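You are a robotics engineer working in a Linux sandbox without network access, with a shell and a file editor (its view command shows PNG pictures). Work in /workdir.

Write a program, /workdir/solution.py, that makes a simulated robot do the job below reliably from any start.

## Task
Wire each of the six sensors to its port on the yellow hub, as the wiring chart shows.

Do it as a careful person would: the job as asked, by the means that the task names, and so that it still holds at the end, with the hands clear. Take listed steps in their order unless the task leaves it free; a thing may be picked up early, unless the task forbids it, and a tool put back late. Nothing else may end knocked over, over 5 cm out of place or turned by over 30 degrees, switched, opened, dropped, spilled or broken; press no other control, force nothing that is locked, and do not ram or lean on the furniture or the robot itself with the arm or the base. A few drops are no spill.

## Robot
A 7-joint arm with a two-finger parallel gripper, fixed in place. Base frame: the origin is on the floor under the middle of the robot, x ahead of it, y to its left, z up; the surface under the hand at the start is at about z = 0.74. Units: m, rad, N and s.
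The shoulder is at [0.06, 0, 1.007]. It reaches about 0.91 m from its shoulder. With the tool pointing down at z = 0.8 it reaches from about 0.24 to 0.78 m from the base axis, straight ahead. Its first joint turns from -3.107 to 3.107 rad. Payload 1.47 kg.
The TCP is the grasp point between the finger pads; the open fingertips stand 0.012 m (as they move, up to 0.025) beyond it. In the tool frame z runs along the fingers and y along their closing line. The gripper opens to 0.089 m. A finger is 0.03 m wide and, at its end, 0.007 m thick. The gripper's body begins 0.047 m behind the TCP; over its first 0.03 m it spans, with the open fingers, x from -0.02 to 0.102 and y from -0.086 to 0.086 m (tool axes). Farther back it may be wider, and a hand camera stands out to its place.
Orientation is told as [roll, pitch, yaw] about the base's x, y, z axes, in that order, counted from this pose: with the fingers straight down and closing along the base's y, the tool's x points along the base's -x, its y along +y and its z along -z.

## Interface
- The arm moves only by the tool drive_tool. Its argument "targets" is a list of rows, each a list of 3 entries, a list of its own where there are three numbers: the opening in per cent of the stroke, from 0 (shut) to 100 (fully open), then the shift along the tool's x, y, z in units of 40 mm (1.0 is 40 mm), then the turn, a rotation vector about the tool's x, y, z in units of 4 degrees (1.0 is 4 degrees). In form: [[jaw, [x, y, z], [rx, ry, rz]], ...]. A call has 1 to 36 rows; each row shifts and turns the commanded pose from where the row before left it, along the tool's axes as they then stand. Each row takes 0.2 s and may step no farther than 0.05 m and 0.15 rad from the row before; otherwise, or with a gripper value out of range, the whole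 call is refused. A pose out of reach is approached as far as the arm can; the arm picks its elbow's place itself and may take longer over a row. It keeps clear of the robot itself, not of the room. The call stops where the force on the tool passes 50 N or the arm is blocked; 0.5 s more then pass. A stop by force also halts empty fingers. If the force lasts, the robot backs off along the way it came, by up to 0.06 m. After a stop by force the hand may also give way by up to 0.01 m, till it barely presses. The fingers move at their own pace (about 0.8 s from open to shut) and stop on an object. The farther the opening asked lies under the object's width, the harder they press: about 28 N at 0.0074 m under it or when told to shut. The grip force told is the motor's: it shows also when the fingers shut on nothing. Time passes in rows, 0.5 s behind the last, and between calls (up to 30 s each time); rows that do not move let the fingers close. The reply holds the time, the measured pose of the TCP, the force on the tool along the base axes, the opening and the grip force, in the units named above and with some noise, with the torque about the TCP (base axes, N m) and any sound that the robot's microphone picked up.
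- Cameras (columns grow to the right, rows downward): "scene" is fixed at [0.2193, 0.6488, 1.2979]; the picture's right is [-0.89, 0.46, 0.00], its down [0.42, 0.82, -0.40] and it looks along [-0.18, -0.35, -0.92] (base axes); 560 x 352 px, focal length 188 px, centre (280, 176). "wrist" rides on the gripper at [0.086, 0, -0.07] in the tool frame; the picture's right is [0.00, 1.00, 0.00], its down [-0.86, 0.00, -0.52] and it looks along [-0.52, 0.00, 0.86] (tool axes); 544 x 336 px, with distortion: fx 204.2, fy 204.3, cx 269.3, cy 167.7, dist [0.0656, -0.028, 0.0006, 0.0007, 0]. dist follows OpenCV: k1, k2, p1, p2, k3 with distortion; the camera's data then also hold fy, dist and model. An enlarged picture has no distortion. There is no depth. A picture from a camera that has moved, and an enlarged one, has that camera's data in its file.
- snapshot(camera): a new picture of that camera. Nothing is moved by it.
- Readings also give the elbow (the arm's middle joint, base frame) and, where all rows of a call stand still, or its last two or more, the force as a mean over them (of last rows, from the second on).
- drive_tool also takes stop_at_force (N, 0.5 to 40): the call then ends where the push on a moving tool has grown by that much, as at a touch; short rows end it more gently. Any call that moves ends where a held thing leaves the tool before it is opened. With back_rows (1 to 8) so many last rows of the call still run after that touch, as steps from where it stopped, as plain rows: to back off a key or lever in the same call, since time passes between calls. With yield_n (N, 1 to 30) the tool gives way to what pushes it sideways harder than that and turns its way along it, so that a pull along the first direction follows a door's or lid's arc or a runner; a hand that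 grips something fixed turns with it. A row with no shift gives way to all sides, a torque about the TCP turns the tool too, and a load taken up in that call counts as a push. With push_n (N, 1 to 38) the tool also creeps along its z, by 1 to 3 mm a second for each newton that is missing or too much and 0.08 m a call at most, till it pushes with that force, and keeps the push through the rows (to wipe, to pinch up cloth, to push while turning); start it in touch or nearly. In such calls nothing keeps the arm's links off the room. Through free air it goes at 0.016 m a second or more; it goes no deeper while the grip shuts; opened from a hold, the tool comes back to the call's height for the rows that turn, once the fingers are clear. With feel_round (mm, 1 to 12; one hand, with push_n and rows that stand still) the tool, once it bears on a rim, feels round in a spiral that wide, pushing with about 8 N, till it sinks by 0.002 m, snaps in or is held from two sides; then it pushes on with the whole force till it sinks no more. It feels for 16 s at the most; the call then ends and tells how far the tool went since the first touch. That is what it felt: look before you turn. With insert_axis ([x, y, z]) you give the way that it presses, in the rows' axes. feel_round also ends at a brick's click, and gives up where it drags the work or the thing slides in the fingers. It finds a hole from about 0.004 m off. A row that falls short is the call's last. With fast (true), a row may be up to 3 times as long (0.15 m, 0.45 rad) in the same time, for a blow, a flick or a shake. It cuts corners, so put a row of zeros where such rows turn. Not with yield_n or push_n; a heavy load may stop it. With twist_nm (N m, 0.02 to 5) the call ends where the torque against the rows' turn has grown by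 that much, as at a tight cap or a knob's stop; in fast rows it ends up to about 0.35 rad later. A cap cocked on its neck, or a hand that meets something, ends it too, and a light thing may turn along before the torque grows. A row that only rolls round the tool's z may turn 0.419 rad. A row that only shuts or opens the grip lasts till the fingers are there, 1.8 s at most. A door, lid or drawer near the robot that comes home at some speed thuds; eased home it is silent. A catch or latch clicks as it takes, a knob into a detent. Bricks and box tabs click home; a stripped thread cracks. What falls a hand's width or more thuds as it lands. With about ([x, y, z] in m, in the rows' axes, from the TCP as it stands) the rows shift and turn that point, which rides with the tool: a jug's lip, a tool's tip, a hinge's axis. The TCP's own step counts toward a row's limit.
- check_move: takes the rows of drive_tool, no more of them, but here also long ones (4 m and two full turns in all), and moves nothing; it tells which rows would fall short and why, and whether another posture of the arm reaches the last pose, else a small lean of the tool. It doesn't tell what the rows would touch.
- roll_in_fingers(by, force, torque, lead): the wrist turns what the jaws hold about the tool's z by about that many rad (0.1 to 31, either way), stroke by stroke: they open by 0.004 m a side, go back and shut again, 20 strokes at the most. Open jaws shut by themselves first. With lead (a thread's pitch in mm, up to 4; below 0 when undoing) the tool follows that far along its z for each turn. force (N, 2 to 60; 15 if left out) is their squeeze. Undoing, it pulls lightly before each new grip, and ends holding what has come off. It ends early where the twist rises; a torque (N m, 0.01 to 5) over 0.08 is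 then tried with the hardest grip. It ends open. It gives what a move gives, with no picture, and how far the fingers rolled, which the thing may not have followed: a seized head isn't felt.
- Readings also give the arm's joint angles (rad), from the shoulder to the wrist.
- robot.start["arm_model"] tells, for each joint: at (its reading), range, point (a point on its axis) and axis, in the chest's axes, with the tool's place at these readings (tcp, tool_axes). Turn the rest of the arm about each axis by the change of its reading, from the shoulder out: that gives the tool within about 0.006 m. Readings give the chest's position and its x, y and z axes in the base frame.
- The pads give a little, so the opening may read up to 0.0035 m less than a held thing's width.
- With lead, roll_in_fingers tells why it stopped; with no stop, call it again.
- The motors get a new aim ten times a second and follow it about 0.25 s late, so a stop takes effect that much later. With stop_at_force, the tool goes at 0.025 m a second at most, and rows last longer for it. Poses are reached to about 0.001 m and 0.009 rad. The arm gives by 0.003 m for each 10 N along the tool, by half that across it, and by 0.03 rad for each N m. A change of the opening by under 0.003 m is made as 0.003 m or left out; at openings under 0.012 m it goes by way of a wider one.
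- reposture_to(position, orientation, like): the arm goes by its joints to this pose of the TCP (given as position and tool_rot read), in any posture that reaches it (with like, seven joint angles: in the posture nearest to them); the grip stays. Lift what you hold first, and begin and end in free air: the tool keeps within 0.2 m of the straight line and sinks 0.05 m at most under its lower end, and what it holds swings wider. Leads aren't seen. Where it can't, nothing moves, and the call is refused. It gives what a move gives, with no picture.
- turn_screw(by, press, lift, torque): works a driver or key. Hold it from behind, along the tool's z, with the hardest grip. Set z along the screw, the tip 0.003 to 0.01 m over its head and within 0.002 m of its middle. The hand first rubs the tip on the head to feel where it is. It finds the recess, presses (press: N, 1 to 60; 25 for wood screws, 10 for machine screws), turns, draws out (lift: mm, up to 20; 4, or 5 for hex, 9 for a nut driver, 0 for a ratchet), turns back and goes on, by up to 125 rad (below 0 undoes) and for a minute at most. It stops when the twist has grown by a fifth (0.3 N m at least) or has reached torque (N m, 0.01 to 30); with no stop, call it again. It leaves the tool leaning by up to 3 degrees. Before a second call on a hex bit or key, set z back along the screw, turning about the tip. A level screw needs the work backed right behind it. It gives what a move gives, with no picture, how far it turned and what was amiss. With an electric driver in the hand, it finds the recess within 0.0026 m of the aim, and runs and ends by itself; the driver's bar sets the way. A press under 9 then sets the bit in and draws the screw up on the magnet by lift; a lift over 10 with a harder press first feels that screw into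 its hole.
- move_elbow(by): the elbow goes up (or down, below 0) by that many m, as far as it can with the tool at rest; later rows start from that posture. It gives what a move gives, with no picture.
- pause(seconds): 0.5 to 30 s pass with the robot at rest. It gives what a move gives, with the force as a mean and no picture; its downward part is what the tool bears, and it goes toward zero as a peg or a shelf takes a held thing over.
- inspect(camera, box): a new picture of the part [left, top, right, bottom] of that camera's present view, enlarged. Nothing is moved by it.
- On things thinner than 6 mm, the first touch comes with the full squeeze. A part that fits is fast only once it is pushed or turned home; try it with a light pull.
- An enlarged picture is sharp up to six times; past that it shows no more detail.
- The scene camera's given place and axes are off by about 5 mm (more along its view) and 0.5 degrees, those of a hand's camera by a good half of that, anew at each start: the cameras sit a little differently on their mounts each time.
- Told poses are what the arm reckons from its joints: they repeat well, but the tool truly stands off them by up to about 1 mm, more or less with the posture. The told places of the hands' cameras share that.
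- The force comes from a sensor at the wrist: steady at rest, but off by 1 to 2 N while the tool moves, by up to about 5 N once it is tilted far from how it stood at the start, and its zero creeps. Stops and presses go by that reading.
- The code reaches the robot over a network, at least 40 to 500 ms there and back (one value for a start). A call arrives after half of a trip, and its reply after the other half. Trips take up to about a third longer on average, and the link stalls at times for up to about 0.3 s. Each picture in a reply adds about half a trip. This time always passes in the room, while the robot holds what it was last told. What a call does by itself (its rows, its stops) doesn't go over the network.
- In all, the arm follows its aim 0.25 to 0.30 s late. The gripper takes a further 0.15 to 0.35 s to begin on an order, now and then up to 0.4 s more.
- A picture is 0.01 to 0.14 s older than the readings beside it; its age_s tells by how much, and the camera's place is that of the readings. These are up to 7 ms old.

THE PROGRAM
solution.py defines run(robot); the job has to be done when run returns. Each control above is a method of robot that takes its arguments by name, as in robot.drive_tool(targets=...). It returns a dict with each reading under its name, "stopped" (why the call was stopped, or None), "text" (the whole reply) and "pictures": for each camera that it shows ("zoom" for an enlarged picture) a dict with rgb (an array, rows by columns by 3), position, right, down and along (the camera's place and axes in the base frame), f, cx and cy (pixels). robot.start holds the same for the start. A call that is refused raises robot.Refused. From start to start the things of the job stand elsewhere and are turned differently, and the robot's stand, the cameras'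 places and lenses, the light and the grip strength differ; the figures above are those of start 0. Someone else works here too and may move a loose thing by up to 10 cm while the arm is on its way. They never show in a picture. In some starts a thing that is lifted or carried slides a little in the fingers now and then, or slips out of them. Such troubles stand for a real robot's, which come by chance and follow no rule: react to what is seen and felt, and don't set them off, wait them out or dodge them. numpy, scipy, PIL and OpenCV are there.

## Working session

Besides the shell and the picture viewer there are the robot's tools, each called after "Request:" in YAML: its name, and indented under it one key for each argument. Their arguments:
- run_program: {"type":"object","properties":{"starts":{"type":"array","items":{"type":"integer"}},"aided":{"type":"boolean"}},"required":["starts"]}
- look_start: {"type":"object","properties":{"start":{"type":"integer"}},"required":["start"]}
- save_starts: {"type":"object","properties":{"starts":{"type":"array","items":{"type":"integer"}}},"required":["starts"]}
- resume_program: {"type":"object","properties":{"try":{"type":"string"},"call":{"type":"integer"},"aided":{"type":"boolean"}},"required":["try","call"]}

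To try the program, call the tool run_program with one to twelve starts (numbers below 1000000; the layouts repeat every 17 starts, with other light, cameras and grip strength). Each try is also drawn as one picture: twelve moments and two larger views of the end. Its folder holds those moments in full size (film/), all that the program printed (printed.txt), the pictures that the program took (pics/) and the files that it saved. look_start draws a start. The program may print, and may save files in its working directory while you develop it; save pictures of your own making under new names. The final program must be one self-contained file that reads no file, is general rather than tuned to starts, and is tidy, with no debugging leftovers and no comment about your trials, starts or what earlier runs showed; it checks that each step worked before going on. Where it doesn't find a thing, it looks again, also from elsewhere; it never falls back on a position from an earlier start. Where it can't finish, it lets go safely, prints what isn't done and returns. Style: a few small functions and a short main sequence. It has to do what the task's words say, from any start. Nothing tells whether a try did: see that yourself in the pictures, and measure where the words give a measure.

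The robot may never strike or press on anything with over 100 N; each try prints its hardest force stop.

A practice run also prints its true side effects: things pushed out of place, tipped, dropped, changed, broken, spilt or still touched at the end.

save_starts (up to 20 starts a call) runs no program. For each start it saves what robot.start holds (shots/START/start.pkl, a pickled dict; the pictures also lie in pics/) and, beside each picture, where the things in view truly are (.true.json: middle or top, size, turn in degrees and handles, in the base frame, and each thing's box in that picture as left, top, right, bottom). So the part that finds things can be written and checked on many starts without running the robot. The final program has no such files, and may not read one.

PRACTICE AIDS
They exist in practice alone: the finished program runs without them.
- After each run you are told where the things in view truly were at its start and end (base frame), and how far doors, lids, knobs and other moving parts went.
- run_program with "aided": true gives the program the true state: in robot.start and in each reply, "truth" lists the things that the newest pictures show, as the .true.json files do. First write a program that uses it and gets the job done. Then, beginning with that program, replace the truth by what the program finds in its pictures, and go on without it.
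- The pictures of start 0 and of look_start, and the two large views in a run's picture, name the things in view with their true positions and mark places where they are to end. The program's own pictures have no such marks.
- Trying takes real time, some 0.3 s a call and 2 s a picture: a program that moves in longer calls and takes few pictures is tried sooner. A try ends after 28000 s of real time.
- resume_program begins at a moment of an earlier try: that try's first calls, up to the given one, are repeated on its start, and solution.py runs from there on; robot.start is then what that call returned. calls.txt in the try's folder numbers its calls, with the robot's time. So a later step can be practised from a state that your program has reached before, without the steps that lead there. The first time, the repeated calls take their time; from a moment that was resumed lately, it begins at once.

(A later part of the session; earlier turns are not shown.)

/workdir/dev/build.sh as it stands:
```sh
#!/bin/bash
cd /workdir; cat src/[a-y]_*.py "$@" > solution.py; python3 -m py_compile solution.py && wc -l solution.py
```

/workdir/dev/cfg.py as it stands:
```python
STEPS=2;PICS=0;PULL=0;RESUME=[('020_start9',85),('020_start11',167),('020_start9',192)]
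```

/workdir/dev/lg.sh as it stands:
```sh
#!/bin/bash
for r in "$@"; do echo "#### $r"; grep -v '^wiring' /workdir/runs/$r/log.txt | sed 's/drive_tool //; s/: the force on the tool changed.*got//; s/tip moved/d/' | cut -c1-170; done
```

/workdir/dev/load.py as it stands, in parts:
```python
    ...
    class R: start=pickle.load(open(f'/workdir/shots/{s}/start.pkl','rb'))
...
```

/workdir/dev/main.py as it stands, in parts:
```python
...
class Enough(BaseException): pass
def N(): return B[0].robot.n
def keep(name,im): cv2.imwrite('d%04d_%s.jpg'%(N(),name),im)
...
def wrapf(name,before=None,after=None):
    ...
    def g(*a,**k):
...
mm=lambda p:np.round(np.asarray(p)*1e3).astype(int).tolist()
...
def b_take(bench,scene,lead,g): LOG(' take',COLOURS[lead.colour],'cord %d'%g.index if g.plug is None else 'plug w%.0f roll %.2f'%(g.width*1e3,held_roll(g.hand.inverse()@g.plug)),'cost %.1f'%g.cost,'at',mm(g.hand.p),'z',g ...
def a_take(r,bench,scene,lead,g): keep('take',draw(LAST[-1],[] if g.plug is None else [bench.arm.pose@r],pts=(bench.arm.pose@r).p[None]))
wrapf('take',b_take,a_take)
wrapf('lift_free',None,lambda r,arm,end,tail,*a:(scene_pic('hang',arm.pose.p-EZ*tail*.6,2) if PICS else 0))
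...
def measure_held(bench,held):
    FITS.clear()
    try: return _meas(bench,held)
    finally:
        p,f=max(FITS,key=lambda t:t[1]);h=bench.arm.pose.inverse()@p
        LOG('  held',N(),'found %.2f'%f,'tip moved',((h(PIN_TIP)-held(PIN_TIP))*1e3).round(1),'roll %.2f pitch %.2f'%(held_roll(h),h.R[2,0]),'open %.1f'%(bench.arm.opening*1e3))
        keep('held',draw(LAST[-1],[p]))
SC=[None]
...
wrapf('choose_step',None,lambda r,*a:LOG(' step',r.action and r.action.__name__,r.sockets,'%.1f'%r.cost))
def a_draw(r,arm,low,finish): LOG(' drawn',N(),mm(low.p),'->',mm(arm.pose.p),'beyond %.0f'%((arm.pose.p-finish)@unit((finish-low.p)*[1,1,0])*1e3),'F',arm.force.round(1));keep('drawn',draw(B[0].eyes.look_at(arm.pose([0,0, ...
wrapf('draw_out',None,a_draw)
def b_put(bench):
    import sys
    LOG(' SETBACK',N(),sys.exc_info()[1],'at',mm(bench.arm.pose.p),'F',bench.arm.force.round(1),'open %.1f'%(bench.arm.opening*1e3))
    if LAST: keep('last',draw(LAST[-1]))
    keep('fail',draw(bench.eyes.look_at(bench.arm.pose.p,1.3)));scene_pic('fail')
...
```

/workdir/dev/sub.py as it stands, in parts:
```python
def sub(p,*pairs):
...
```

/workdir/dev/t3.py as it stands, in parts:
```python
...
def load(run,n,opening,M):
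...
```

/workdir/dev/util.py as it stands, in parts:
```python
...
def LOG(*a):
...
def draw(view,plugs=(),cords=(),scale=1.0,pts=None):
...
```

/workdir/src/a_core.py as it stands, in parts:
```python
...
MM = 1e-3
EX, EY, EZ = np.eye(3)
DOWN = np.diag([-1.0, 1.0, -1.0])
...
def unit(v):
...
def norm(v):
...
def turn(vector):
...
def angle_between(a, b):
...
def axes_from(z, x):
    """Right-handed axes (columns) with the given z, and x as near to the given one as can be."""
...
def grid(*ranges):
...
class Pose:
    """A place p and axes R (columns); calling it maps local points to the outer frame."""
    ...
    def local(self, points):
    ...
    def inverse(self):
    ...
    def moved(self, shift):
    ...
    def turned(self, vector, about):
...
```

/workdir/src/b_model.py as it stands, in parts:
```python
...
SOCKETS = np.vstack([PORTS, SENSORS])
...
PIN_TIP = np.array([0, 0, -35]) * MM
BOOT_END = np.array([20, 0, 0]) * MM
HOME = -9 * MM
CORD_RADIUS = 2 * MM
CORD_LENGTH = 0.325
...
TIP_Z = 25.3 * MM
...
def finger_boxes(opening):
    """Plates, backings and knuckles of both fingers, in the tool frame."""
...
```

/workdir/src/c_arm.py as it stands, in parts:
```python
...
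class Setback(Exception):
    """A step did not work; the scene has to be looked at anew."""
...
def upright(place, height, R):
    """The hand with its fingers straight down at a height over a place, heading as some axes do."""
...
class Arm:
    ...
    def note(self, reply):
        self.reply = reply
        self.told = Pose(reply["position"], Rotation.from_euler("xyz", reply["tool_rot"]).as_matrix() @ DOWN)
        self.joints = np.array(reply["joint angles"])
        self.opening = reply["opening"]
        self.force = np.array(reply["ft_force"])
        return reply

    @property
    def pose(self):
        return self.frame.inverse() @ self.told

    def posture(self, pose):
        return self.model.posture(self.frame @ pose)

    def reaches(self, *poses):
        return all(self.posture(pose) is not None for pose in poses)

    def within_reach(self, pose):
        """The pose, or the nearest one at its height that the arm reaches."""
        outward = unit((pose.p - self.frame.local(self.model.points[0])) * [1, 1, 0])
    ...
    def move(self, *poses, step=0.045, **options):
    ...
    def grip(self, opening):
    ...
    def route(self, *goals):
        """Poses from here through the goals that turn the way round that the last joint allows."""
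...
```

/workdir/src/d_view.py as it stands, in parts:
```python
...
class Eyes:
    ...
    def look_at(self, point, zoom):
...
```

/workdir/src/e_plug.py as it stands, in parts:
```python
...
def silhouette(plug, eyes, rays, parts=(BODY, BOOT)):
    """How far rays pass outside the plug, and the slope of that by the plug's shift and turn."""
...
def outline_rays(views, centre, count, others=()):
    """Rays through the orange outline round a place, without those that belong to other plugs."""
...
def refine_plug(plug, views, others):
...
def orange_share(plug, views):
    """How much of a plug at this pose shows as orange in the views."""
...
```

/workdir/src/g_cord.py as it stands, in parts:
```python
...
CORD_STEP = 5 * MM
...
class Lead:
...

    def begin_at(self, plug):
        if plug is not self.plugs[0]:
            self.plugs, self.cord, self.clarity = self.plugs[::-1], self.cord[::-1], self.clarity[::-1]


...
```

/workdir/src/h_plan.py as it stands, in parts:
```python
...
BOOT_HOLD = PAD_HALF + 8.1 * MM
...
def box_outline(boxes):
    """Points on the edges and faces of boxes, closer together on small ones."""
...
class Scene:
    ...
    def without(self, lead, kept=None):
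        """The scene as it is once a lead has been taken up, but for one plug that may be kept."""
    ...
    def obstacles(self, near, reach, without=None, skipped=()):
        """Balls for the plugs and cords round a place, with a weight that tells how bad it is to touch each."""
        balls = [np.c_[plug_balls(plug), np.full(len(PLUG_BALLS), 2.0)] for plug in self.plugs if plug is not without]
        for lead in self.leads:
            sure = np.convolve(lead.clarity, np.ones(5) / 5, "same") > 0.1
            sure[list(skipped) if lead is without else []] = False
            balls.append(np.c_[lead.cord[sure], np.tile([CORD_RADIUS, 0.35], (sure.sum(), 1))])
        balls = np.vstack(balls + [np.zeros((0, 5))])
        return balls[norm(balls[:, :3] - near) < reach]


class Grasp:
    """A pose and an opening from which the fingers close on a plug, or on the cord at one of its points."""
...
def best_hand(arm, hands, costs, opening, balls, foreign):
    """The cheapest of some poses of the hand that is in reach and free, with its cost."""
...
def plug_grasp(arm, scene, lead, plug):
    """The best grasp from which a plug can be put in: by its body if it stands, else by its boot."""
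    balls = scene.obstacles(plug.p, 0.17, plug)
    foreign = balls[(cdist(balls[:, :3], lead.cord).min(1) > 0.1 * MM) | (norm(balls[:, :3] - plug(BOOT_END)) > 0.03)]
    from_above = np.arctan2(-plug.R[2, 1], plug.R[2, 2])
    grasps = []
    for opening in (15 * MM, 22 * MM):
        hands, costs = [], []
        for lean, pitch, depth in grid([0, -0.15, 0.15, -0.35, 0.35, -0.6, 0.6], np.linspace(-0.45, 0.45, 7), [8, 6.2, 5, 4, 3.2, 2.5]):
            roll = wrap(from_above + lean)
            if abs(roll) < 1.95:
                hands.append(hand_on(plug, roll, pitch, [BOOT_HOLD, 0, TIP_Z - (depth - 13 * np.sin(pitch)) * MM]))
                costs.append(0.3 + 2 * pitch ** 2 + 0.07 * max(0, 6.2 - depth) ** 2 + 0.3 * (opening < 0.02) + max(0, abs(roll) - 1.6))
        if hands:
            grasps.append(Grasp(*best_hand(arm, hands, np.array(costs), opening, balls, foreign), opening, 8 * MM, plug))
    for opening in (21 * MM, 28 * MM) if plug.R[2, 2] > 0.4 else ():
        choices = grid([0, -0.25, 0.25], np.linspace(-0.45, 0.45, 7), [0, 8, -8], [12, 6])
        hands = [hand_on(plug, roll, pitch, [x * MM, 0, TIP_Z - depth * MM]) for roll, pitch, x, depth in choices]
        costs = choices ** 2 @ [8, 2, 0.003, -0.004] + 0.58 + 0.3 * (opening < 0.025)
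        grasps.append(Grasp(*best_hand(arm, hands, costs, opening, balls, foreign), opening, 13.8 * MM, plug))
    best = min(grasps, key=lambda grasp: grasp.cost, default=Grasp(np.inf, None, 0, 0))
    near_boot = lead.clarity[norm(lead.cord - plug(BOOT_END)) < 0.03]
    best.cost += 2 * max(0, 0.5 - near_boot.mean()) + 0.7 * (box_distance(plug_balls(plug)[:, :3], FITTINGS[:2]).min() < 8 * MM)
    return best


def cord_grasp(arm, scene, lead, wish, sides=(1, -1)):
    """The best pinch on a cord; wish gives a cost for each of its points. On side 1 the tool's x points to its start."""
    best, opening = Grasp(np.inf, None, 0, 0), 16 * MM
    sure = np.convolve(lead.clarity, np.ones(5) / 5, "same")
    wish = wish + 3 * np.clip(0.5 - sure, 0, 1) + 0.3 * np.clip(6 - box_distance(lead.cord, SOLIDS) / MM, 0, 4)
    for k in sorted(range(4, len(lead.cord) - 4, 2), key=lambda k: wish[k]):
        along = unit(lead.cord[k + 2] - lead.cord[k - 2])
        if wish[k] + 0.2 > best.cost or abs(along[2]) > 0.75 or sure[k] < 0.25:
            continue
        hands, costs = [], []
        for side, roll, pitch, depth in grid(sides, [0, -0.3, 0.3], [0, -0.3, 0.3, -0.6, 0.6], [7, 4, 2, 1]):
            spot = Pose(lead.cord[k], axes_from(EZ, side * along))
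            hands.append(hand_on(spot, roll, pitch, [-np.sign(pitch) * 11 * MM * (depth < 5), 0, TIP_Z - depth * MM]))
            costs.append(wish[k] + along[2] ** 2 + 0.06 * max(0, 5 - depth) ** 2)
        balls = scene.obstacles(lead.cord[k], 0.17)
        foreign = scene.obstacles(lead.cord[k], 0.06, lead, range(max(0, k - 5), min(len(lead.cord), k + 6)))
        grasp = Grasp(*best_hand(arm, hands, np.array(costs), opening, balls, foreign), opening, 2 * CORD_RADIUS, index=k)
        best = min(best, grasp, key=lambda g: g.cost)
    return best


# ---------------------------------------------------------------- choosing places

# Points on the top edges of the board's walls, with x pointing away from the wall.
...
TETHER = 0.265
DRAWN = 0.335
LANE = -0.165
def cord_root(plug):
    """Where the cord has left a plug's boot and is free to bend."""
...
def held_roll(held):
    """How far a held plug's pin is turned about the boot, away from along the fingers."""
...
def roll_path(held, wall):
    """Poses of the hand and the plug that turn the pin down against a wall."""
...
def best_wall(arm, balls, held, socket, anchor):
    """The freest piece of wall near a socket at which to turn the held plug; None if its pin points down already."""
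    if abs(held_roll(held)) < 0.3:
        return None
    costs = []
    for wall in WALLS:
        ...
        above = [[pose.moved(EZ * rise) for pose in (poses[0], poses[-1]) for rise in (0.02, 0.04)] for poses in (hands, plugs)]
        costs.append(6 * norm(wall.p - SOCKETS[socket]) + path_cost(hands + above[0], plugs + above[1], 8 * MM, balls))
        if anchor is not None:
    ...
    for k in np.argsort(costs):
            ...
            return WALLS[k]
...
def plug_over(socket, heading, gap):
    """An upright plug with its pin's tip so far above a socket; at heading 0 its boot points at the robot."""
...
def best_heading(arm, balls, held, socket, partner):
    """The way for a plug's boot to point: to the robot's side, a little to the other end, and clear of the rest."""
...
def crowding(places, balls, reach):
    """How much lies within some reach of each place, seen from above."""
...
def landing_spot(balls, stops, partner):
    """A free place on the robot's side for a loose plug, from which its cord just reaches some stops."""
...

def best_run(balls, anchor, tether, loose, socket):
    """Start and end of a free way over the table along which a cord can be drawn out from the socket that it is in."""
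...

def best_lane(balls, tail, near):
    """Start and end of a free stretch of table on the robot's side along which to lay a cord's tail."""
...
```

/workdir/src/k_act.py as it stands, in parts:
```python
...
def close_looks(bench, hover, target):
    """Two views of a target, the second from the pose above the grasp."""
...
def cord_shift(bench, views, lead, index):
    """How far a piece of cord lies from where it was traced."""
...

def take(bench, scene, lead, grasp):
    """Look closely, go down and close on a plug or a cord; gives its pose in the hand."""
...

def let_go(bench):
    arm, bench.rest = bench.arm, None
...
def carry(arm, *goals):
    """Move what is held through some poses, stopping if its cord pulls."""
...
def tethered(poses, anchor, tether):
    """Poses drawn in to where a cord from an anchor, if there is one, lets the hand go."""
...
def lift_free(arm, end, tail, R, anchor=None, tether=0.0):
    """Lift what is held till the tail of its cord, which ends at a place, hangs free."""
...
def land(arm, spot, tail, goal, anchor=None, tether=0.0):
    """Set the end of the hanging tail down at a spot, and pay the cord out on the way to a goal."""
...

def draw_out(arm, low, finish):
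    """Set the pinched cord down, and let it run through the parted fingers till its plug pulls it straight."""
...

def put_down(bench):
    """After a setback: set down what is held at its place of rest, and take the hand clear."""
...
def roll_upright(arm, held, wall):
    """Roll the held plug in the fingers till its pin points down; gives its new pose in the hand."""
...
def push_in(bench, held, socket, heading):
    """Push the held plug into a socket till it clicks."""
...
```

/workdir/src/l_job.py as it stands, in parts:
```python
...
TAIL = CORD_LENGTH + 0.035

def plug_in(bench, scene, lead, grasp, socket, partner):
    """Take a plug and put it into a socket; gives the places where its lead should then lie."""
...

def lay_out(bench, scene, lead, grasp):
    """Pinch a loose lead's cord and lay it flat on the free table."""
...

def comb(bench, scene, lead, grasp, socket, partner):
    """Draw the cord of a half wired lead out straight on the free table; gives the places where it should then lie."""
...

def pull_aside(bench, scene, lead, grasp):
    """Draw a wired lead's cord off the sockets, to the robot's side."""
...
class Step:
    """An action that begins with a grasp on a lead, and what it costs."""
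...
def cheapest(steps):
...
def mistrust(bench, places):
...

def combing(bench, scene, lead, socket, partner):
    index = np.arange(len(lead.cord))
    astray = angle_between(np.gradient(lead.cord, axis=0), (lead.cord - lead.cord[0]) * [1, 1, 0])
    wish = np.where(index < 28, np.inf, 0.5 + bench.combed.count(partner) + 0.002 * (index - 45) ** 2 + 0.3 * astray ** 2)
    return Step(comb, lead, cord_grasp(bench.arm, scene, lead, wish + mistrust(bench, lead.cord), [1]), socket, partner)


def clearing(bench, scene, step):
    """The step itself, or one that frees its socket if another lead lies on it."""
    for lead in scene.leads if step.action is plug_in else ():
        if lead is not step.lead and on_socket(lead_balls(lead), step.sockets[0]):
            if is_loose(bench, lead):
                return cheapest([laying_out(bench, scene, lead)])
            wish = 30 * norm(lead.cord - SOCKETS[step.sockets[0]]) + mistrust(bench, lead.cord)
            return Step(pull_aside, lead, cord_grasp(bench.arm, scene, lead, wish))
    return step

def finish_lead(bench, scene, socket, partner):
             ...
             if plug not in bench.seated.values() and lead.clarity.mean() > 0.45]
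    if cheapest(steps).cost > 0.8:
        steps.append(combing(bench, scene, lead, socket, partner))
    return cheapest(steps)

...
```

Request:
resume_program:
  try: "020_start9"
  call: 85

```text
start 9: the program ran to its end; ended at 346 s after 93 calls; force stops 2, the hardest at 50 N; side effects: none; picture: runs/021_start9/film.png
truly, at the start (base frame, m): yellow sensor lead middle [0.643, 0.398, 0.751]; orange sensor plug middle [0.583, 0.377, 0.757], turned 3.0 degrees; orange sensor plug middle [0.569, 0.423, 0.746], turned -15.0 degrees; white sensor lead middle [0.753, 0.131, 0.752]; orange sensor plug middle [0.715, 0.183, 0.747], turned -82.0 degrees; orange sensor plug middle [0.698, 0.122, 0.749], turned -136.0 degrees; black sensor lead middle [0.661, 0.045, 0.759]; orange sensor plug middle [0.632, 0.127, 0.765], turned -90.0 degrees; orange sensor plug middle [0.594, -0.007, 0.749], turned 6.0 degrees; green sensor lead middle [0.63, 0.033, 0.762]; orange sensor plug middle [0.581, 0.163, 0.764], turned 161.0 degrees; orange sensor plug middle [0.59, -0.086, 0.763], turned -69.0 degrees; red sensor lead middle [0.681, -0.19, 0.774]; orange sensor plug middle [0.593, -0.141, 0.751], turned 179.0 degrees; orange sensor plug middle [0.675, -0.251, 0.748], turned 150.0 degrees; purple sensor lead middle [0.679, -0.234, 0.752]
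truly, at the end (base frame, m): yellow sensor lead middle [0.641, 0.397, 0.748]; orange sensor plug middle [0.58, 0.378, 0.75], turned 2.0 degrees; orange sensor plug middle [0.569, 0.423, 0.746], turned -15.0 degrees; white sensor lead middle [0.753, 0.131, 0.752]; orange sensor plug middle [0.715, 0.183, 0.747], turned -82.0 degrees; orange sensor plug middle [0.698, 0.122, 0.749], turned -136.0 degrees; black sensor lead middle [0.444, 0.109, 0.769]; orange sensor plug middle [0.543, 0.031, 0.798], turned 92.0 degrees; orange sensor plug middle [0.419, 0.2, 0.746], turned 80.0 degrees; green sensor lead middle [0.63, 0.033, 0.762]; orange sensor plug middle [0.581, 0.163, 0.764], turned 161.0 degrees; orange sensor plug middle [0.59, -0.086, 0.763], turned -69.0 degrees; red sensor lead middle [0.681, -0.19, 0.774]; purple sensor lead middle [0.679, -0.234, 0.752]
seated 1 steps 3 t 344 real 137
```

```bash
cd /workdir; dev/lg.sh 021_start9; cd runs/021_start9; ls; sed -n '86,125p' calls.txt | cut -c1-220; cd ../..; python3 mont.py v/a.png 4 0.8 runs/021_start9/d*.jpg runs/021_start9/sk*.png
```

```text
#### 021_start9
== call 85 t=0 real 5 seated [3] views 16 plugs 8 b2:0.83 g2:0.77 y2:0.70 w1:0.48
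 step comb (7, 3) 0.8
 take black cord 50 cost 0.8 at [-114, 108, 37] z [ 0.04  0.29 -0.96]
   call 93 stopped in row 1: the force on the tool  [] [-0.2 -0.3  1.1] open 0.0037
   call 95 stopped in row 1: the force on the tool  [] [0.3 0.  0.3] open 0.0093
   call 98 stopped in row 1: the force on the tool  [] [-0.6 -1.   4.9] open 0.0099
 drawn 102 [-123, 182, 26] -> [-132, 197, 27] beyond -83 F [ 0.9  1.1 10. ]
== call 133 t=271 real 79 seated [3] views 16 plugs 8 b2:0.84 g2:0.77 y2:0.73 r1:0.60 w1:0.46
 step comb (7, 3) 1.9
 take black cord 50 cost 1.9 at [-116, 132, 43] z [ 0.03  0.29 -0.96]
   call 141 stopped in row 1: the force on the tool  [] [ 0.  -0.3  1.2] open 0.0031
   call 143 stopped in row 1: the force on the tool  [] [ 0.4 -0.1  0. ] open 0.0099
   call 145 stopped in row 1: the force on the tool  [] [0.6 0.4 3.1] open 0.0087
 drawn 148 [-123, 182, 26] -> [-124, 192, 32] beyond -91 F [ 6.4  4.  19.8]
== call 178 t=344 real 137 seated [3] views 16 plugs 8 b2:0.83 g2:0.77 y2:0.73 r1:0.61 w1:0.44
calls.txt
d0091_take.jpg
d0103_drawn.jpg
d0139_take.jpg
d0149_drawn.jpg
film
film.png
log.txt
pics
printed.txt
sk0085.png
sk0133.png
sk0178.png
solution.py
st0085.pkl
st0133.pkl
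st0178.pkl
86 202.8 s drive_tool
87 203.3 s inspect
88 205.0 s drive_tool
89 205.5 s inspect
90 209.3 s drive_tool
91 211.2 s drive_tool
92 216.2 s drive_tool
93 217.9 s drive_tool
94 220.0 s drive_tool
95 221.5 s drive_tool
96 222.7 s drive_tool
97 223.9 s drive_tool
98 225.4 s drive_tool
99 226.6 s drive_tool
100 227.9 s drive_tool
101 229.2 s drive_tool
102 230.5 s drive_tool
103 231.0 s inspect
104 233.6 s drive_tool
105 235.1 s drive_tool
106 238.2 s drive_tool
107 238.6 s inspect
108 239.4 s inspect
109 241.7 s drive_tool
110 242.2 s inspect
111 243.0 s inspect
112 245.1 s drive_tool
113 245.6 s inspect
114 246.3 s inspect
115 248.5 s drive_tool
116 250.1 s move_elbow
117 250.6 s inspect
118 251.4 s inspect
119 254.7 s drive_tool
120 255.2 s inspect
121 256.0 s inspect
122 258.9 s drive_tool
123 260.2 s move_elbow
124 260.8 s inspect
125 261.5 s inspect
```

View /workdir/v/a.png

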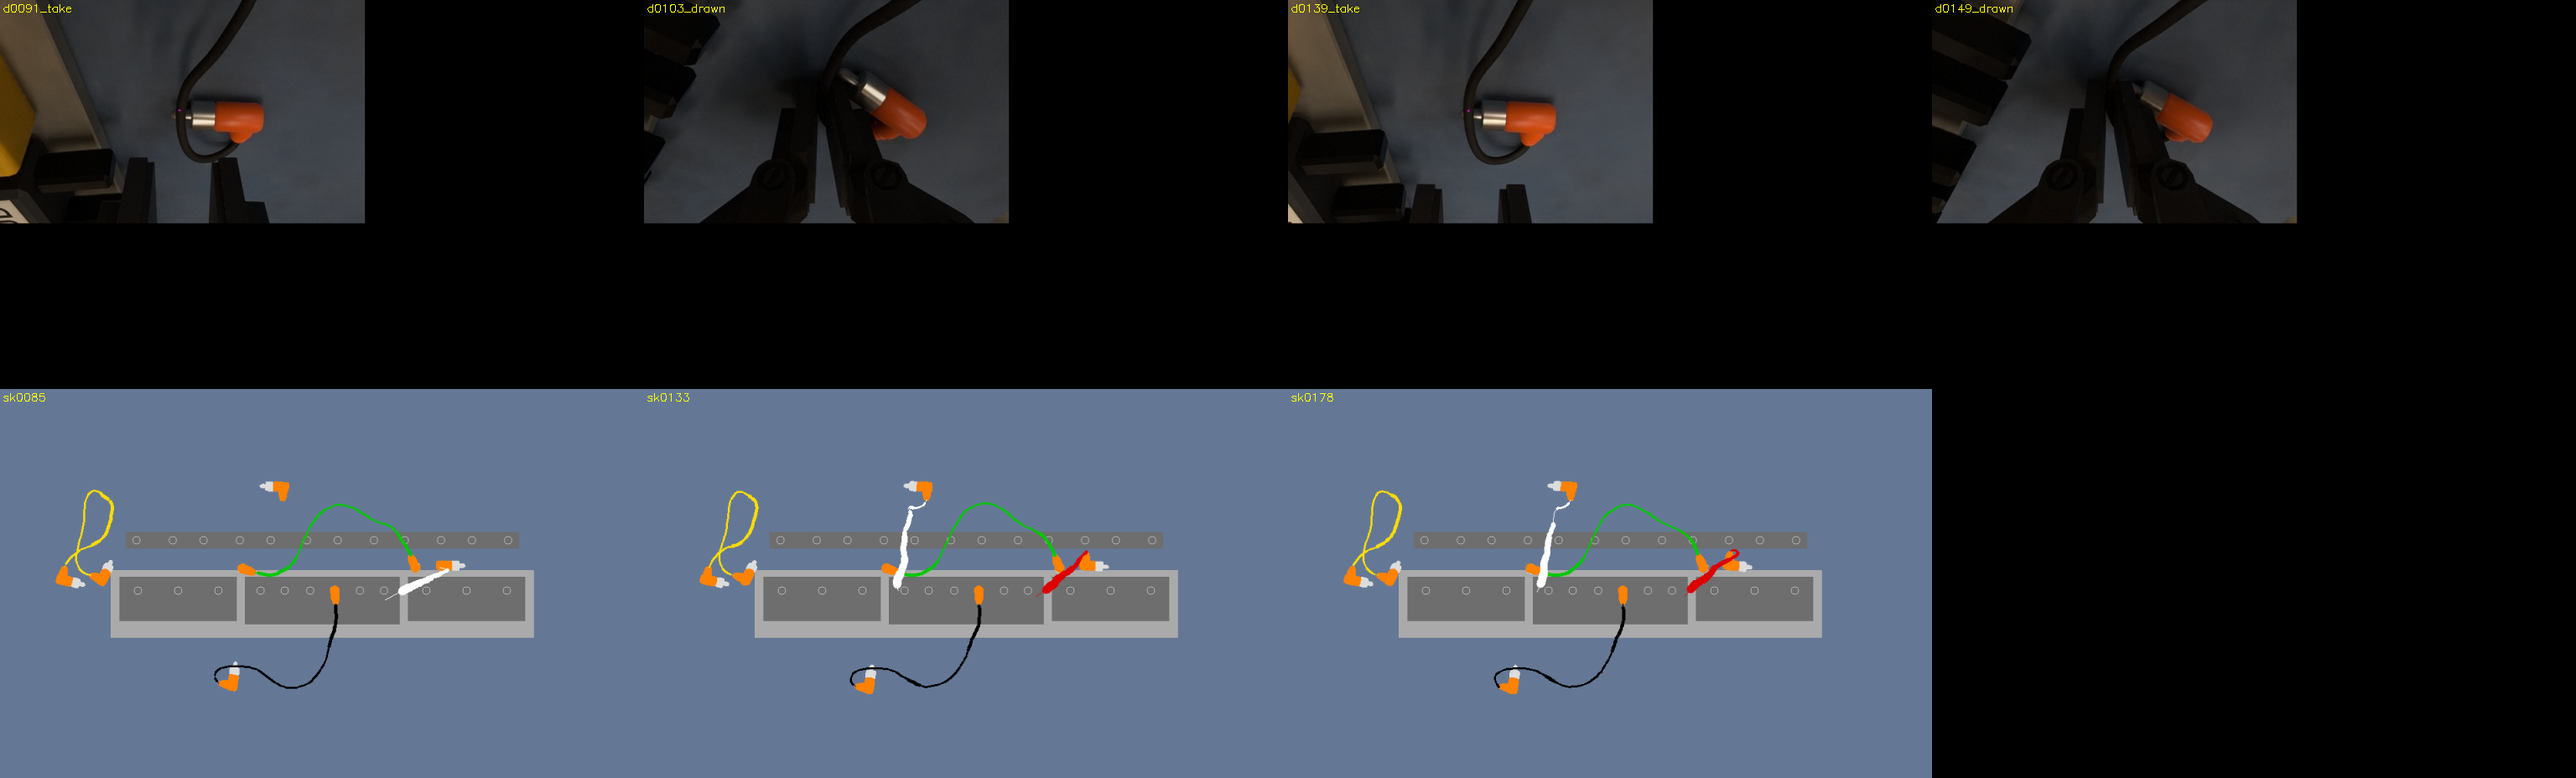

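```bash
cd /workdir; cat > dev/t25.py <<'E'
exec(open('/workdir/dev/load.py').read());exec(open('/workdir/dev/util.py').read())
import matplotlib
E
python3 -c "import matplotlib" 2>&1 | tail -1
cat > dev/t25.py <<'E'
exec(open('/workdir/dev/load.py').read());exec(open('/workdir/dev/util.py').read())
def prof(c,plugs):
    c=np.vstack([plugs[0]([.01,0,0]),plugs[0]([.015,0,0]),c]+([plugs[1]([.015,0,0]),plugs[1]([.01,0,0])] if len(plugs)>1 else []))
    t=unit(c[4:]-c[:-4]);return np.degrees(angle_between(t[4:],t[:-4]))[::3]
for run,ns,col in (('020_start9',(37,85,150,192,252),2),('021_start9',(133,178),2),('020_start11',(52,115,167,233,276),2),('020_start3',(39,90,163,287),0),('020_start3',(39,163,287),2)):
    for n in ns:
        d=pickle.load(open('runs/%s/st%04d.pkl'%(run,n),'rb'));pl=[Pose(*p) for p in d['plugs']]
        for c,I,cord,cl in d['leads']:
            if c==col:
                ps=[pl[i] for i in I]
                if len(ps)>1 and ps[1].p[2]>ps[0].p[2]+.02: ps,cord=ps[::-1],cord[::-1]
                print('%s %3d'%(run,n),' '.join('%3.0f'%a for a in prof(cord,ps)),'|',[(p.p*1e3).round().astype(int).tolist() for p in ps],'chord %.0f zmax %.0f'%(norm(cord[0]-cord[-1])*1e3,cord[:,2].max()*1e3))
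    print()
E
python3 dev/t25.py
```

```text
ModuleNotFoundError: No module named 'matplotlib'
020_start9  37  24  27  19  13  12  18  21  19  32  26  24  29  29  11   2  15  18  12  24  57  83 | [[75, 77, 38], [51, -70, 7]] chord 165 zmax 38
020_start9  85  28  23  14   3  17  21  15  12  23  27  23  25  28  13   9  16  21  18  38  45  86 | [[0, -18, 72], [-141, 134, 6]] chord 217 zmax 72
020_start9 150  26  40  25  11  10  23  20  13  17  24  18  25  31  22  13   9  11  29  57 102  70 113 | [[0, -18, 72], [47, 126, 22]] chord 162 zmax 72
020_start9 192  75  98 102  58  33   4  12  15  10  13  28  24  21  21  44  79  49  38  24  10  21  30 | [[0, -18, 72], [-152, -78, 6]] chord 153 zmax 97
020_start9 252  17  30  11  15   9  14  20  27  19  27  64  67  44  32  21  10  27  20  58  96 111  99 | [[0, -18, 72], [-127, -61, 7]] chord 119 zmax 103

021_start9 133  25  19  12   5  19  13  18  12  21  21  19  29  20  14   9  24  12  22  30  59  87 | [[0, -18, 72], [-146, 145, 7]] chord 230 zmax 72
021_start9 178  24  24  10   2  11  21  15  13  21  19  20  25  22  13  11  19  15  15  26  54  85 | [[0, -18, 72], [-146, 146, 7]] chord 233 zmax 72

020_start11  52  29  55  43  24  14  23  19   0  12  14  15  20  19   6   9  26  16  16  13  30 | [[54, 154, 7], [53, -78, 6]] chord 227 zmax 70
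020_start11 115  48  24  17  22   9  16  10  12  19  21  13  15   7   4  11  26  24  28  49  69  63 | [[-152, -47, 8], [-129, 198, 8]] chord 239 zmax 38
020_start11 167  41  42  39  21  22  25  15   4  19  22  17   9   9   7  19  33  19  25  50  74  55 | [[0, -18, 72], [-87, 158, 19]] chord 195 zmax 88
020_start11 233  36  41  42  23  32  20   8   4  11  14  10  16  10   5  16  37  23  15  54  76  53 | [[0, -18, 72], [-89, 140, 32]] chord 183 zmax 85
020_start11 276  43  14  22  16  21  24  12  12  25  27  47  53  14  13  29  39  25  25  63  66  64 | [[0, -18, 72], [-130, -32, 19]] chord 139 zmax 82

020_start3  39  18  45  35  28  23  11   9  14   8  23  36  31  34  39  31  23  28  26  22  16   8 | [[17, 393, 7], [150, 337, 6]] chord 145 zmax 59
020_start3  90   5  11   7   9  18  17  11  18   9  25  32  31  30  33  25  25  23  28  24  12  19 | [[0, 18, 72], [-177, -93, 7]] chord 192 zmax 72
020_start3 163  30  48  19  29  36  28  14  15  20  22  16  23  17   6  18   9   9   1  18  40  30 | [[0, -215, 72], [0, 18, 72]] chord 221 zmax 73
020_start3 287  29  47  10  31  39  27  11  15  22  23  19  21  15  12  15  11   5   6  22  35  31 | [[0, -215, 72], [0, 18, 72]] chord 222 zmax 72

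020_start3  39  38  17  17   7  14  15  25  26  27  43  55  36  38  36  14   9  25  23   8  13  46 | [[54, 146, 6], [54, 70, 7]] chord 69 zmax 139
020_start3 163  39  16  20  12   6  15  22  19  21  33  41  47  83  24   4   9  20  16  16  12  14  53 | [[54, 146, 6], [55, 70, 7]] chord 68 zmax 149
020_start3 287  51  34   8  14  21  13  10  22  17  21  58  63  47  36  18  10  11  13  16  22  34 | [[-181, 90, 18], [-153, 102, 18]] chord 37 zmax 40
```

```bash
cd /workdir; python3 - <<'E'
exec(open('dev/sub.py').read())
s=open('src/h_plan.py').read()
a=s.index('def best_run');b=s.index('def best_lane')
s=s[:a]+'''def drawn_end(balls, anchor, loose, socket):
    """A free place on the robot's side at which a cord ends that is drawn out straight from its seated plug."""
    ends = anchor * [1, 1, 0] + [[x, side * np.sqrt(DRAWN ** 2 - x ** 2), 0] for x in (-0.15, -0.175, -0.2) for side in (1, -1)]
    costs = sum(crowding(loose + (ends - loose) * share, balls, 0.06) for share in np.linspace(0.3, 1.1, 4))
    costs += 10 * norm(ends - loose) + 2 * norm(ends - socket) + 10 * np.abs(ends[:, 0] + 0.175)
    return ends[(costs + 100 * np.maximum(np.abs(ends[:, 1]) - 0.4, 0)).argmin()]


'''+s[b:]
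open('src/h_plan.py','w').write(s)
sub('h_plan.py','''def cord_grasp(arm, scene, lead, wish, sides=(1, -1)):
    """The best pinch on a cord; wish gives a cost for each of its points. On side 1 the tool's x points to its start."""''','''def cord_grasp(arm, scene, lead, wish):
    """The best pinch on a cord; wish gives a cost for each of its points."""''','grid(sides,','grid([1, -1],',
'''    sure = np.convolve(lead.clarity, np.ones(5) / 5, "same")
    wish = wish + 3''','''    wish = wish + 3''','0.5 - sure, 0, 1)','0.5 - lead.sure, 0, 1)','or sure[k] <','or lead.sure[k] <',
'''np.convolve(lead.clarity, np.ones(5) / 5, "same") > 0.1''','lead.sure > 0.1',
'''# ---------------------------------------------------------------- choosing places
''','''def straddle(arm, scene, lead, wish):
    """The best pose with the fingertips just over the table on both sides of a cord, and the tool's x along it."""
    cord, best = lead.cord, Grasp(np.inf, None, 0, 0)
    points = [k for k in range(8, len(cord) - 6) if cord[k, 0] < -0.1 and cord[k, 2] < 0.05 and lead.sure[k] > 0.25]
    hands = [Pose([*cord[k, :2], TIP_Z + MM], axes_from(-EZ, cord[k + 3] - cord[k - 3])) for k in points]
    costs = wish + 15 * cord[:, 2] + 3 * np.clip(0.5 - lead.sure, 0, 1) + 30 * np.maximum(0.06 - norm(cord - cord[-1]), 0)
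    foreign = scene.obstacles(cord[-1], 0.5, lead, range(len(cord)))
    for opening in (20 * MM, 14 * MM) if points else ():
        cost, hand = best_hand(arm, hands, costs[points] + 0.2 * (opening < 0.02), opening, scene.obstacles(cord[-1], 0.5), foreign)
        if cost < best.cost:
            best = Grasp(cost, hand, opening, 0, index=points[hands.index(hand)])
    return best


# ---------------------------------------------------------------- choosing places
''')
sub('g_cord.py','''    def begin_at(self, plug):''','''    @property
    def sure(self):
        return np.convolve(self.clarity, np.ones(5) / 5, "same")

    def begin_at(self, plug):''')
s=open('src/k_act.py').read()
a=s.index('def take(');b=s.index('def let_go')
s=s[:a]+'''def reach_for(bench, scene, lead, grasp):
    """Look closely and go down round a plug or a cord; gives its pose."""
    arm, hand = bench.arm, grasp.hand
    arm.jaw = grasp.opening
    target = lead.cord[grasp.index] if grasp.plug is None else grasp.plug([0, 0, -0.008])
    views = close_looks(bench, hand.moved(-0.06 * hand.R[:, 2]), target)
    if grasp.plug is None:
        shift = cord_shift(bench, views, lead, grasp.index) * [1, 1, grasp.width > 0]
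        thing, hand = Pose(target + shift, hand.R), hand.moved(shift)
    else:
        thing = refine_plug(grasp.plug, views, [p for p in scene.plugs if p is not grasp.plug])[0]
        if orange_share(thing, views) < 0.55 or norm(thing.p - grasp.plug.p) > 6 * MM:
            raise Setback("the plug is not where it was")
        yaw = np.cross(grasp.plug.R[:, 0], thing.R[:, 0]) @ hand.R[:, 2]
        hand = hand.turned(hand.R[:, 2] * yaw, grasp.plug.p).moved(thing.p - grasp.plug.p)
    lowest = hand(box_outline(finger_boxes(grasp.opening)))[:, 2].min()
    hand = hand.moved(EZ * max(0, 0.4 * MM - lowest))
    if not arm.move(hand.moved(-0.05 * hand.R[:, 2]), hand, stop_at_force=6):
        if hand.local(arm.pose.p)[2] < -2.5 * MM:
            raise Setback("the fingers met something")
    return thing


def close_on(bench, width):
    bench.arm.grip(0)
    bench.rest = bench.arm.pose
    if abs(bench.arm.opening - width) > 2.5 * MM:
        raise Setback("the fingers did not close on the thing")


def take(bench, scene, lead, grasp):
    """Take hold of a plug or a cord; gives its pose in the hand."""
    thing = reach_for(bench, scene, lead, grasp)
    close_on(bench, grasp.width)
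    return bench.arm.pose.inverse() @ thing


def run_along(bench, anchor, finish):
    """Let a seated lead's cord run through the parted fingers till its loose plug arrives, and close on the boot."""
    arm, way = bench.arm, unit((finish - anchor) * [1, 1, 0])
    end = Pose(finish + EZ * (TIP_Z + MM), axes_from(-EZ, way))
    arm.grip(10 * MM)
    near = end.moved(-0.03 * way)
    if arm.move(*arm.route(Pose(arm.pose.p + 0.3 * (near.p - arm.pose.p), end.R), near), stop_at_force=4):
        arm.move(end.moved(0.035 * way), step=2 * MM, stop_at_force=4)
    close_on(bench, BOOT_WIDTH)


def find_held(bench):
    """The pose in the hand of a plug whose boot has come into the fingers, however it is rolled."""
    hand = bench.arm.pose
    view = bench.eyes.look_at(hand([BOOT_HOLD, 0, TIP_Z - 0.012]), 3)
    eyes, rays = outline_rays([view], hand([BOOT_HOLD, 0, TIP_Z - 0.01]), 150)
    guesses = [Pose([BOOT_HOLD + out, 0, TIP_Z - depth], DOWN @ turn(EX * roll))
               for out, depth, roll in grid([0, 4 * MM], np.arange(5, 22, 2) * MM, np.arange(-np.pi, np.pi, 0.2))]
    return measure_held(bench, max(guesses, key=lambda held: np.exp(-(silhouette(hand @ held, eyes, rays)[0] / MM) ** 2).sum()))


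'''+s[b:]
a=s.index('def draw_out(');b=s.index('def put_down')
s=s[:a]+s[b:]
open('src/k_act.py','w').write(s)
sub('h_plan.py','opening, 8 * MM, plug))','opening, BOOT_WIDTH, plug))','opening, 13.8 * MM, plug))','opening, BODY_WIDTH, plug))','plugs + above[1], 8 * MM, balls','plugs + above[1], BOOT_WIDTH, balls')
sub('b_model.py','HOME = -9 * MM\n','BOOT_WIDTH, BODY_WIDTH = 8 * MM, 13.8 * MM\nHOME = -9 * MM\n')
s=open('src/l_job.py').read()
a=s.index('def plug_in(');b=s.index('def lay_out')
s=s[:a]+'''def deliver(bench, scene, lead, held, socket, partner):
    """Take the held plug to a socket and put it in; gives the places where its lead should then lie."""
    arm, balls = bench.arm, scene.without(lead, bench.seated.get(partner)).obstacles(SOCKETS[socket], 1)
    anchor = cord_root(bench.seated[partner]) if partner in bench.seated else None
    wall = best_wall(arm, balls, held, socket, anchor)
    first = plug_over(socket, 0, 0) @ held.inverse() if wall is None else roll_path(held, wall)[0][0]
    here, over, places = arm.pose, upright(first.p, 0.15, first.R), [SOCKETS[socket], SOCKETS[partner]]
    if anchor is None:
        spot = landing_spot(balls, [first.p, plug_over(socket, 0, HOME).p], partner)
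        lift_free(arm, max(lead.cord[[0, -1]], key=lambda end: norm(end - (here @ held)(BOOT_END))), TAIL, over.R)
        bench.rest = arm.within_reach(upright([LANE, spot[1] - 0.2 * np.sign(spot[1])], 0.028, over.R))
        land(arm, spot, TAIL, over)
        places.append(spot)
    else:
        poses = [here.moved(-0.04 * here.R[:, 2]), upright(here.p, 0.15, here.R), over]
        carry(arm, *tethered(poses, anchor, max(TETHER - 0.015, norm(here.p - anchor) - 0.02)))
    if wall is not None:
        held = roll_upright(arm, held, wall)
    heading = best_heading(arm, balls, held, socket, partner)
    above = plug_over(socket, heading, 0.055) @ held.inverse()
    carry(arm, *tethered([arm.pose.moved(EZ * max(0, above.p[2] - arm.pose.p[2])), above], anchor, TETHER))
    push_in(bench, held, socket, heading)
    return np.array(places)


def plug_in(bench, scene, lead, grasp, socket, partner):
    """Take a plug, out of a socket if need be, and put it in."""
    held = take(bench, scene, lead, grasp)
    if norm(SOCKETS - grasp.plug(PIN_TIP)).min() < 12 * MM and grasp.plug.R[2, 2] > 0.95:
        bench.arm.shift(0.02 * EZ, step=4 * MM, stop_at_force=30)
    return deliver(bench, scene, lead, held, socket, partner)


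def comb_in(bench, scene, lead, grasp, socket, partner):
    """Get at a half wired lead's loose plug by way of its cord, and put it in."""
    anchor = bench.seated[partner].p
    reach_for(bench, scene, lead, grasp)
    run_along(bench, anchor, drawn_end(scene.without(lead).obstacles(anchor, 1), anchor, lead.cord[-1], SOCKETS[socket]))
    held = find_held(bench)
    if abs(held_roll(held)) > 1.95:
        raise Setback("the plug's pin points up")
    return deliver(bench, scene, lead, held, socket, partner)


'''+s[b:]
a=s.index('def comb(');b=s.index('def pull_aside')
s=s[:a]+'''def bring_over(bench, scene, lead, grasp, socket, partner):
    """Pinch the cord of a half wired lead and lay its loose end on the free table; gives the places where it should then lie."""
    arm, anchor = bench.arm, bench.seated[partner].p
    tether, tail = grasp.index * CORD_STEP - 0.015, (len(lead.cord) - grasp.index) * CORD_STEP + 0.03
    finish = drawn_end(scene.without(lead).obstacles(anchor, 1), anchor, lead.cord[-1] * [0, 1, 0], SOCKETS[socket])
    trailing = np.sign((lead.cord[grasp.index + 2] - lead.cord[grasp.index]) @ grasp.hand.R[:, 0])
    spot = np.array([-0.21, anchor[1] + 0.6 * (finish[1] - anchor[1]), 0.047])
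    goal = tethered([Pose(spot, axes_from(-EZ, trailing * (spot - anchor)))], anchor, tether)[0]
    take(bench, scene, lead, grasp)
    lift_free(arm, lead.cord[-1], tail, goal.R, anchor, tether)
    bench.rest = goal
    land(arm, finish, tail, goal, anchor, tether)
    let_go(bench)
    return np.array([anchor, SOCKETS[socket], goal.p, finish])


'''+s[b:]
a=s.index('def combing(');b=s.index('def clearing')
s=s[:a]+'''def combing(bench, scene, lead, socket, partner):
    anchor = bench.seated[partner].p
    finish = drawn_end(scene.without(lead).obstacles(anchor, 1), anchor, lead.cord[-1], SOCKETS[socket])
    astray = angle_between(np.gradient(lead.cord, axis=0), (finish - anchor) * [1, 1, 0])
    caught = 3 * (lead.cord[-25:, 0].max() > -0.05)
    wish = 0.4 + caught + bench.combed.count(partner) + 0.3 * astray ** 2 + mistrust(bench, lead.cord)
    return Step(comb_in, lead, straddle(bench.arm, scene, lead, wish), socket, partner)


def bringing_over(bench, scene, lead, socket, partner):
    index = np.arange(len(lead.cord))
    wish = np.where(index < 20, np.inf, 2.5 + 0.002 * (index - 52) ** 2) + mistrust(bench, lead.cord)
    return Step(bring_over, lead, cord_grasp(bench.arm, scene, lead, wish), socket, partner)


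'''+s[b:]
open('src/l_job.py','w').write(s)
sub('l_job.py','''    if cheapest(steps).cost > 0.8:
        steps.append(combing(bench, scene, lead, socket, partner))
''','''    for enough, other in ((0.6, combing), (2.5, bringing_over)):
        if cheapest(steps).cost > enough:
            steps.append(other(bench, scene, lead, socket, partner))
''','if step.action is plug_in else ()','if step.action in (plug_in, comb_in) else ()',
'''    reach_for(bench, scene, lead, grasp)
    run_along''','''    reach_for(bench, scene, lead, grasp)
    bench.combed.append(partner)
    run_along''')
s=open('dev/main.py').read()
a=s.index('def a_draw');b=s.index('def b_put')
s=s[:a]+'''def b_run(bench,anchor,finish): LOG(' run',N(),mm(bench.arm.pose.p),'->',mm(finish),'F',bench.arm.force.round(1))
def a_run(r,bench,anchor,finish): LOG(' ran',N(),'reach %.0f'%(norm((bench.arm.pose.p-anchor)[:2])*1e3),'F',bench.arm.force.round(1))
wrapf('run_along',b_run,a_run)
'''+s[b:]
open('dev/main.py','w').write(s)
sub('dev/main.py',"def a_take(r,bench,scene,lead,g): keep('take',draw(LAST[-1],[] if g.plug is None else [bench.arm.pose@r],pts=(bench.arm.pose@r).p[None]))\nwrapf('take',b_take,a_take)",
"def a_take(r,bench,scene,lead,g): keep('take',draw(LAST[-1],[] if g.plug is None else [r],pts=r.p[None]));LOG('  down',N(),'z %.1f'%(bench.arm.pose.p[2]*1e3),'F',bench.arm.force.round(1))\nwrapf('reach_for',b_take,a_take)",
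"'open %.1f'%(bench.arm.opening*1e3))\n        keep","'at',(h.p*1e3).round(1),'open %.1f'%(bench.arm.opening*1e3))\n        keep")
E
python3 dev/t24.py 020_start9,85 020_start9,150 020_start9,192 020_start9,252 020_start11,167 020_start11,233 020_start11,276 | grep start; dev/build.sh dev/util.py dev/main.py
```

```text
020_start9,85 [3] comb_in (7, 3) 0.62 29 5.0s
020_start9,150 [3] bring_over (7, 3) 3.08 36 9.6s
020_start9,192 [3] plug_in (7, 3) 2.38 None 5.2s
020_start9,252 [3] plug_in (7, 3) 2.36 None 9.7s
020_start11,167 [3] comb_in (7, 3) 0.97 36 4.9s
020_start11,233 [3] comb_in (7, 3) 0.44 41 9.1s
020_start11,276 [3] comb_in (7, 3) 0.91 38 5.7s
2060 solution.py
```

```bash
cd /workdir; echo "STEPS=1;PICS=0;PULL=0;RESUME=[('020_start9',85),('020_start11',167),('020_start9',192),('020_start11',276)]" > dev/cfg.py; dev/build.sh dev/util.py dev/main.py
```

```text
2060 solution.py
```

Request:
resume_program:
  try: "020_start9"
  call: 85

```text
start 9: the program ran to its end; ended at 305 s after 67 calls; force stops 0; side effects: none; picture: runs/022_start9/film.png
truly, at the start (base frame, m): yellow sensor lead middle [0.643, 0.398, 0.751]; orange sensor plug middle [0.583, 0.377, 0.757], turned 3.0 degrees; orange sensor plug middle [0.569, 0.423, 0.746], turned -15.0 degrees; white sensor lead middle [0.753, 0.131, 0.752]; orange sensor plug middle [0.715, 0.183, 0.747], turned -82.0 degrees; orange sensor plug middle [0.698, 0.122, 0.749], turned -136.0 degrees; black sensor lead middle [0.661, 0.045, 0.759]; orange sensor plug middle [0.632, 0.127, 0.765], turned -90.0 degrees; orange sensor plug middle [0.594, -0.007, 0.749], turned 6.0 degrees; green sensor lead middle [0.63, 0.033, 0.762]; orange sensor plug middle [0.581, 0.163,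 0.764], turned 161.0 degrees; orange sensor plug middle [0.59, -0.086, 0.763], turned -69.0 degrees; red sensor lead middle [0.681, -0.19, 0.774]; orange sensor plug middle [0.593, -0.141, 0.751], turned 179.0 degrees; orange sensor plug middle [0.675, -0.251, 0.748], turned 150.0 degrees; purple sensor lead middle [0.679, -0.234, 0.752]
truly, at the end (base frame, m): yellow sensor lead middle [0.641, 0.397, 0.748]; orange sensor plug middle [0.58, 0.378, 0.75], turned 2.0 degrees; orange sensor plug middle [0.569, 0.423, 0.746], turned -15.0 degrees; white sensor lead middle [0.753, 0.131, 0.752]; orange sensor plug middle [0.715, 0.183, 0.747], turned -82.0 degrees; orange sensor plug middle [0.698, 0.122, 0.749], turned -136.0 degrees; black sensor lead middle [0.471, 0.174, 0.784]; orange sensor plug middle [0.545, 0.037, 0.799], turned 40.0 degrees; orange sensor plug middle [0.45, 0.294, 0.753], turned -123.0 degrees; green sensor lead middle [0.63, 0.033, 0.762]; orange sensor plug middle [0.581, 0.163, 0.764], turned 161.0 degrees; orange sensor plug middle [0.59, -0.086, 0.763], turned -69.0 degrees; red sensor lead middle [0.681, -0.19, 0.774]; orange sensor plug middle [0.593, -0.141, 0.751], turned 179.0 degrees; orange sensor plug middle [0.675, -0.251, 0.748], turned 150.0 degrees; purple sensor lead middle [0.679, -0.234, 0.752]
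Looking again: the fingers did not close on the thing
seated 1 steps 2 t 303 real 96
```

```bash
cd /workdir; dev/lg.sh 022_start9; python3 mont.py v/a.png 4 0.8 runs/022_start9/d*.jpg
```

```text
#### 022_start9
== call 85 t=0 real 5 seated [3] views 16 plugs 8 b2:0.83 g2:0.77 y2:0.70 w1:0.48
 step comb_in (7, 3) 0.6
 take black cord 29 cost 0.6 at [-138, 20, 26] z [-0. -0. -1.]
  down 90 z 27.1 F [ 0.1 -0.1 -0.4]
 run 90 [-137, 21, 27] -> [-175, 267, 0] F [ 0.1 -0.1 -0.4]
   call 93 stopped in row 14: the force on the tool [] [ 1.6 -3.1 -0.3] open 0.0105
 SETBACK 94 the fingers did not close on the thing at [-169, 259, 27] F [ 1.  -1.9 -0.4] open 1.9
   call 99  ['heard: thud'] [-0.1 -0.1 -0.4] open 0.0887
== call 152 t=303 real 96 seated [3] views 32 plugs 13 g2:0.85 b2:0.84 y2:0.82 w2:0.78 p2:0.74 r2:0.71
```

View /workdir/v/a.png

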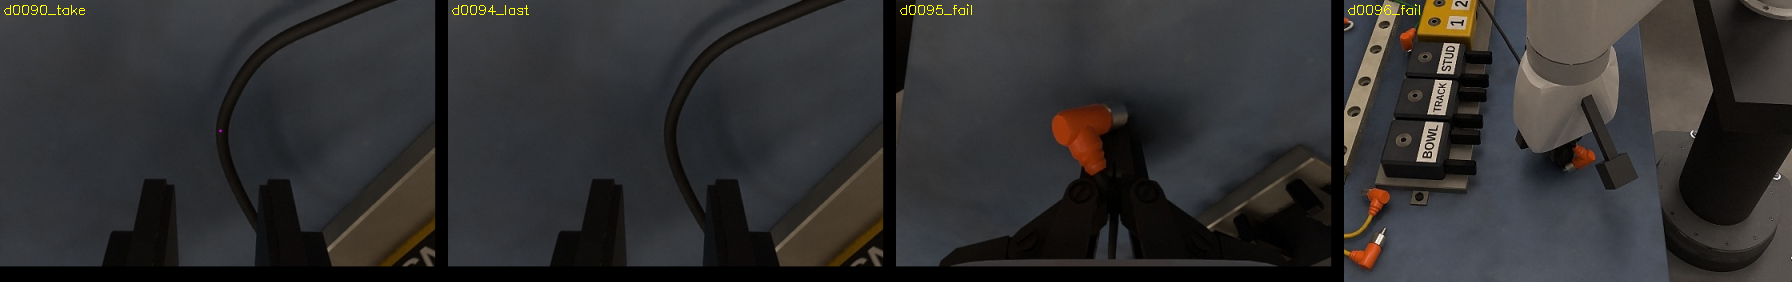

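```bash
cd /workdir; python3 dev/show.py 022_start9,152,-0.11,0.24,0.09; sed -i "s/^for run,ns,col in .*/for run,ns,col in eval(sys.argv[1]):/" dev/t25.py; python3 dev/t25.py "[('022_start9',(85,152),2)]"
```

```text
022_start9  85  25  22  10   6  15  17  18  16  16  27  24  26  23  15  12  23  14  13  31  65  85 | [[0, -18, 72], [-141, 134, 6]] chord 219 zmax 71
022_start9 152  14  13  13   3  16  10  14   4  11  19  18  15  16   9   0  22  20   9  17  22  51 | [[0, -18, 72], [-112, 249, 6]] chord 282 zmax 72
```

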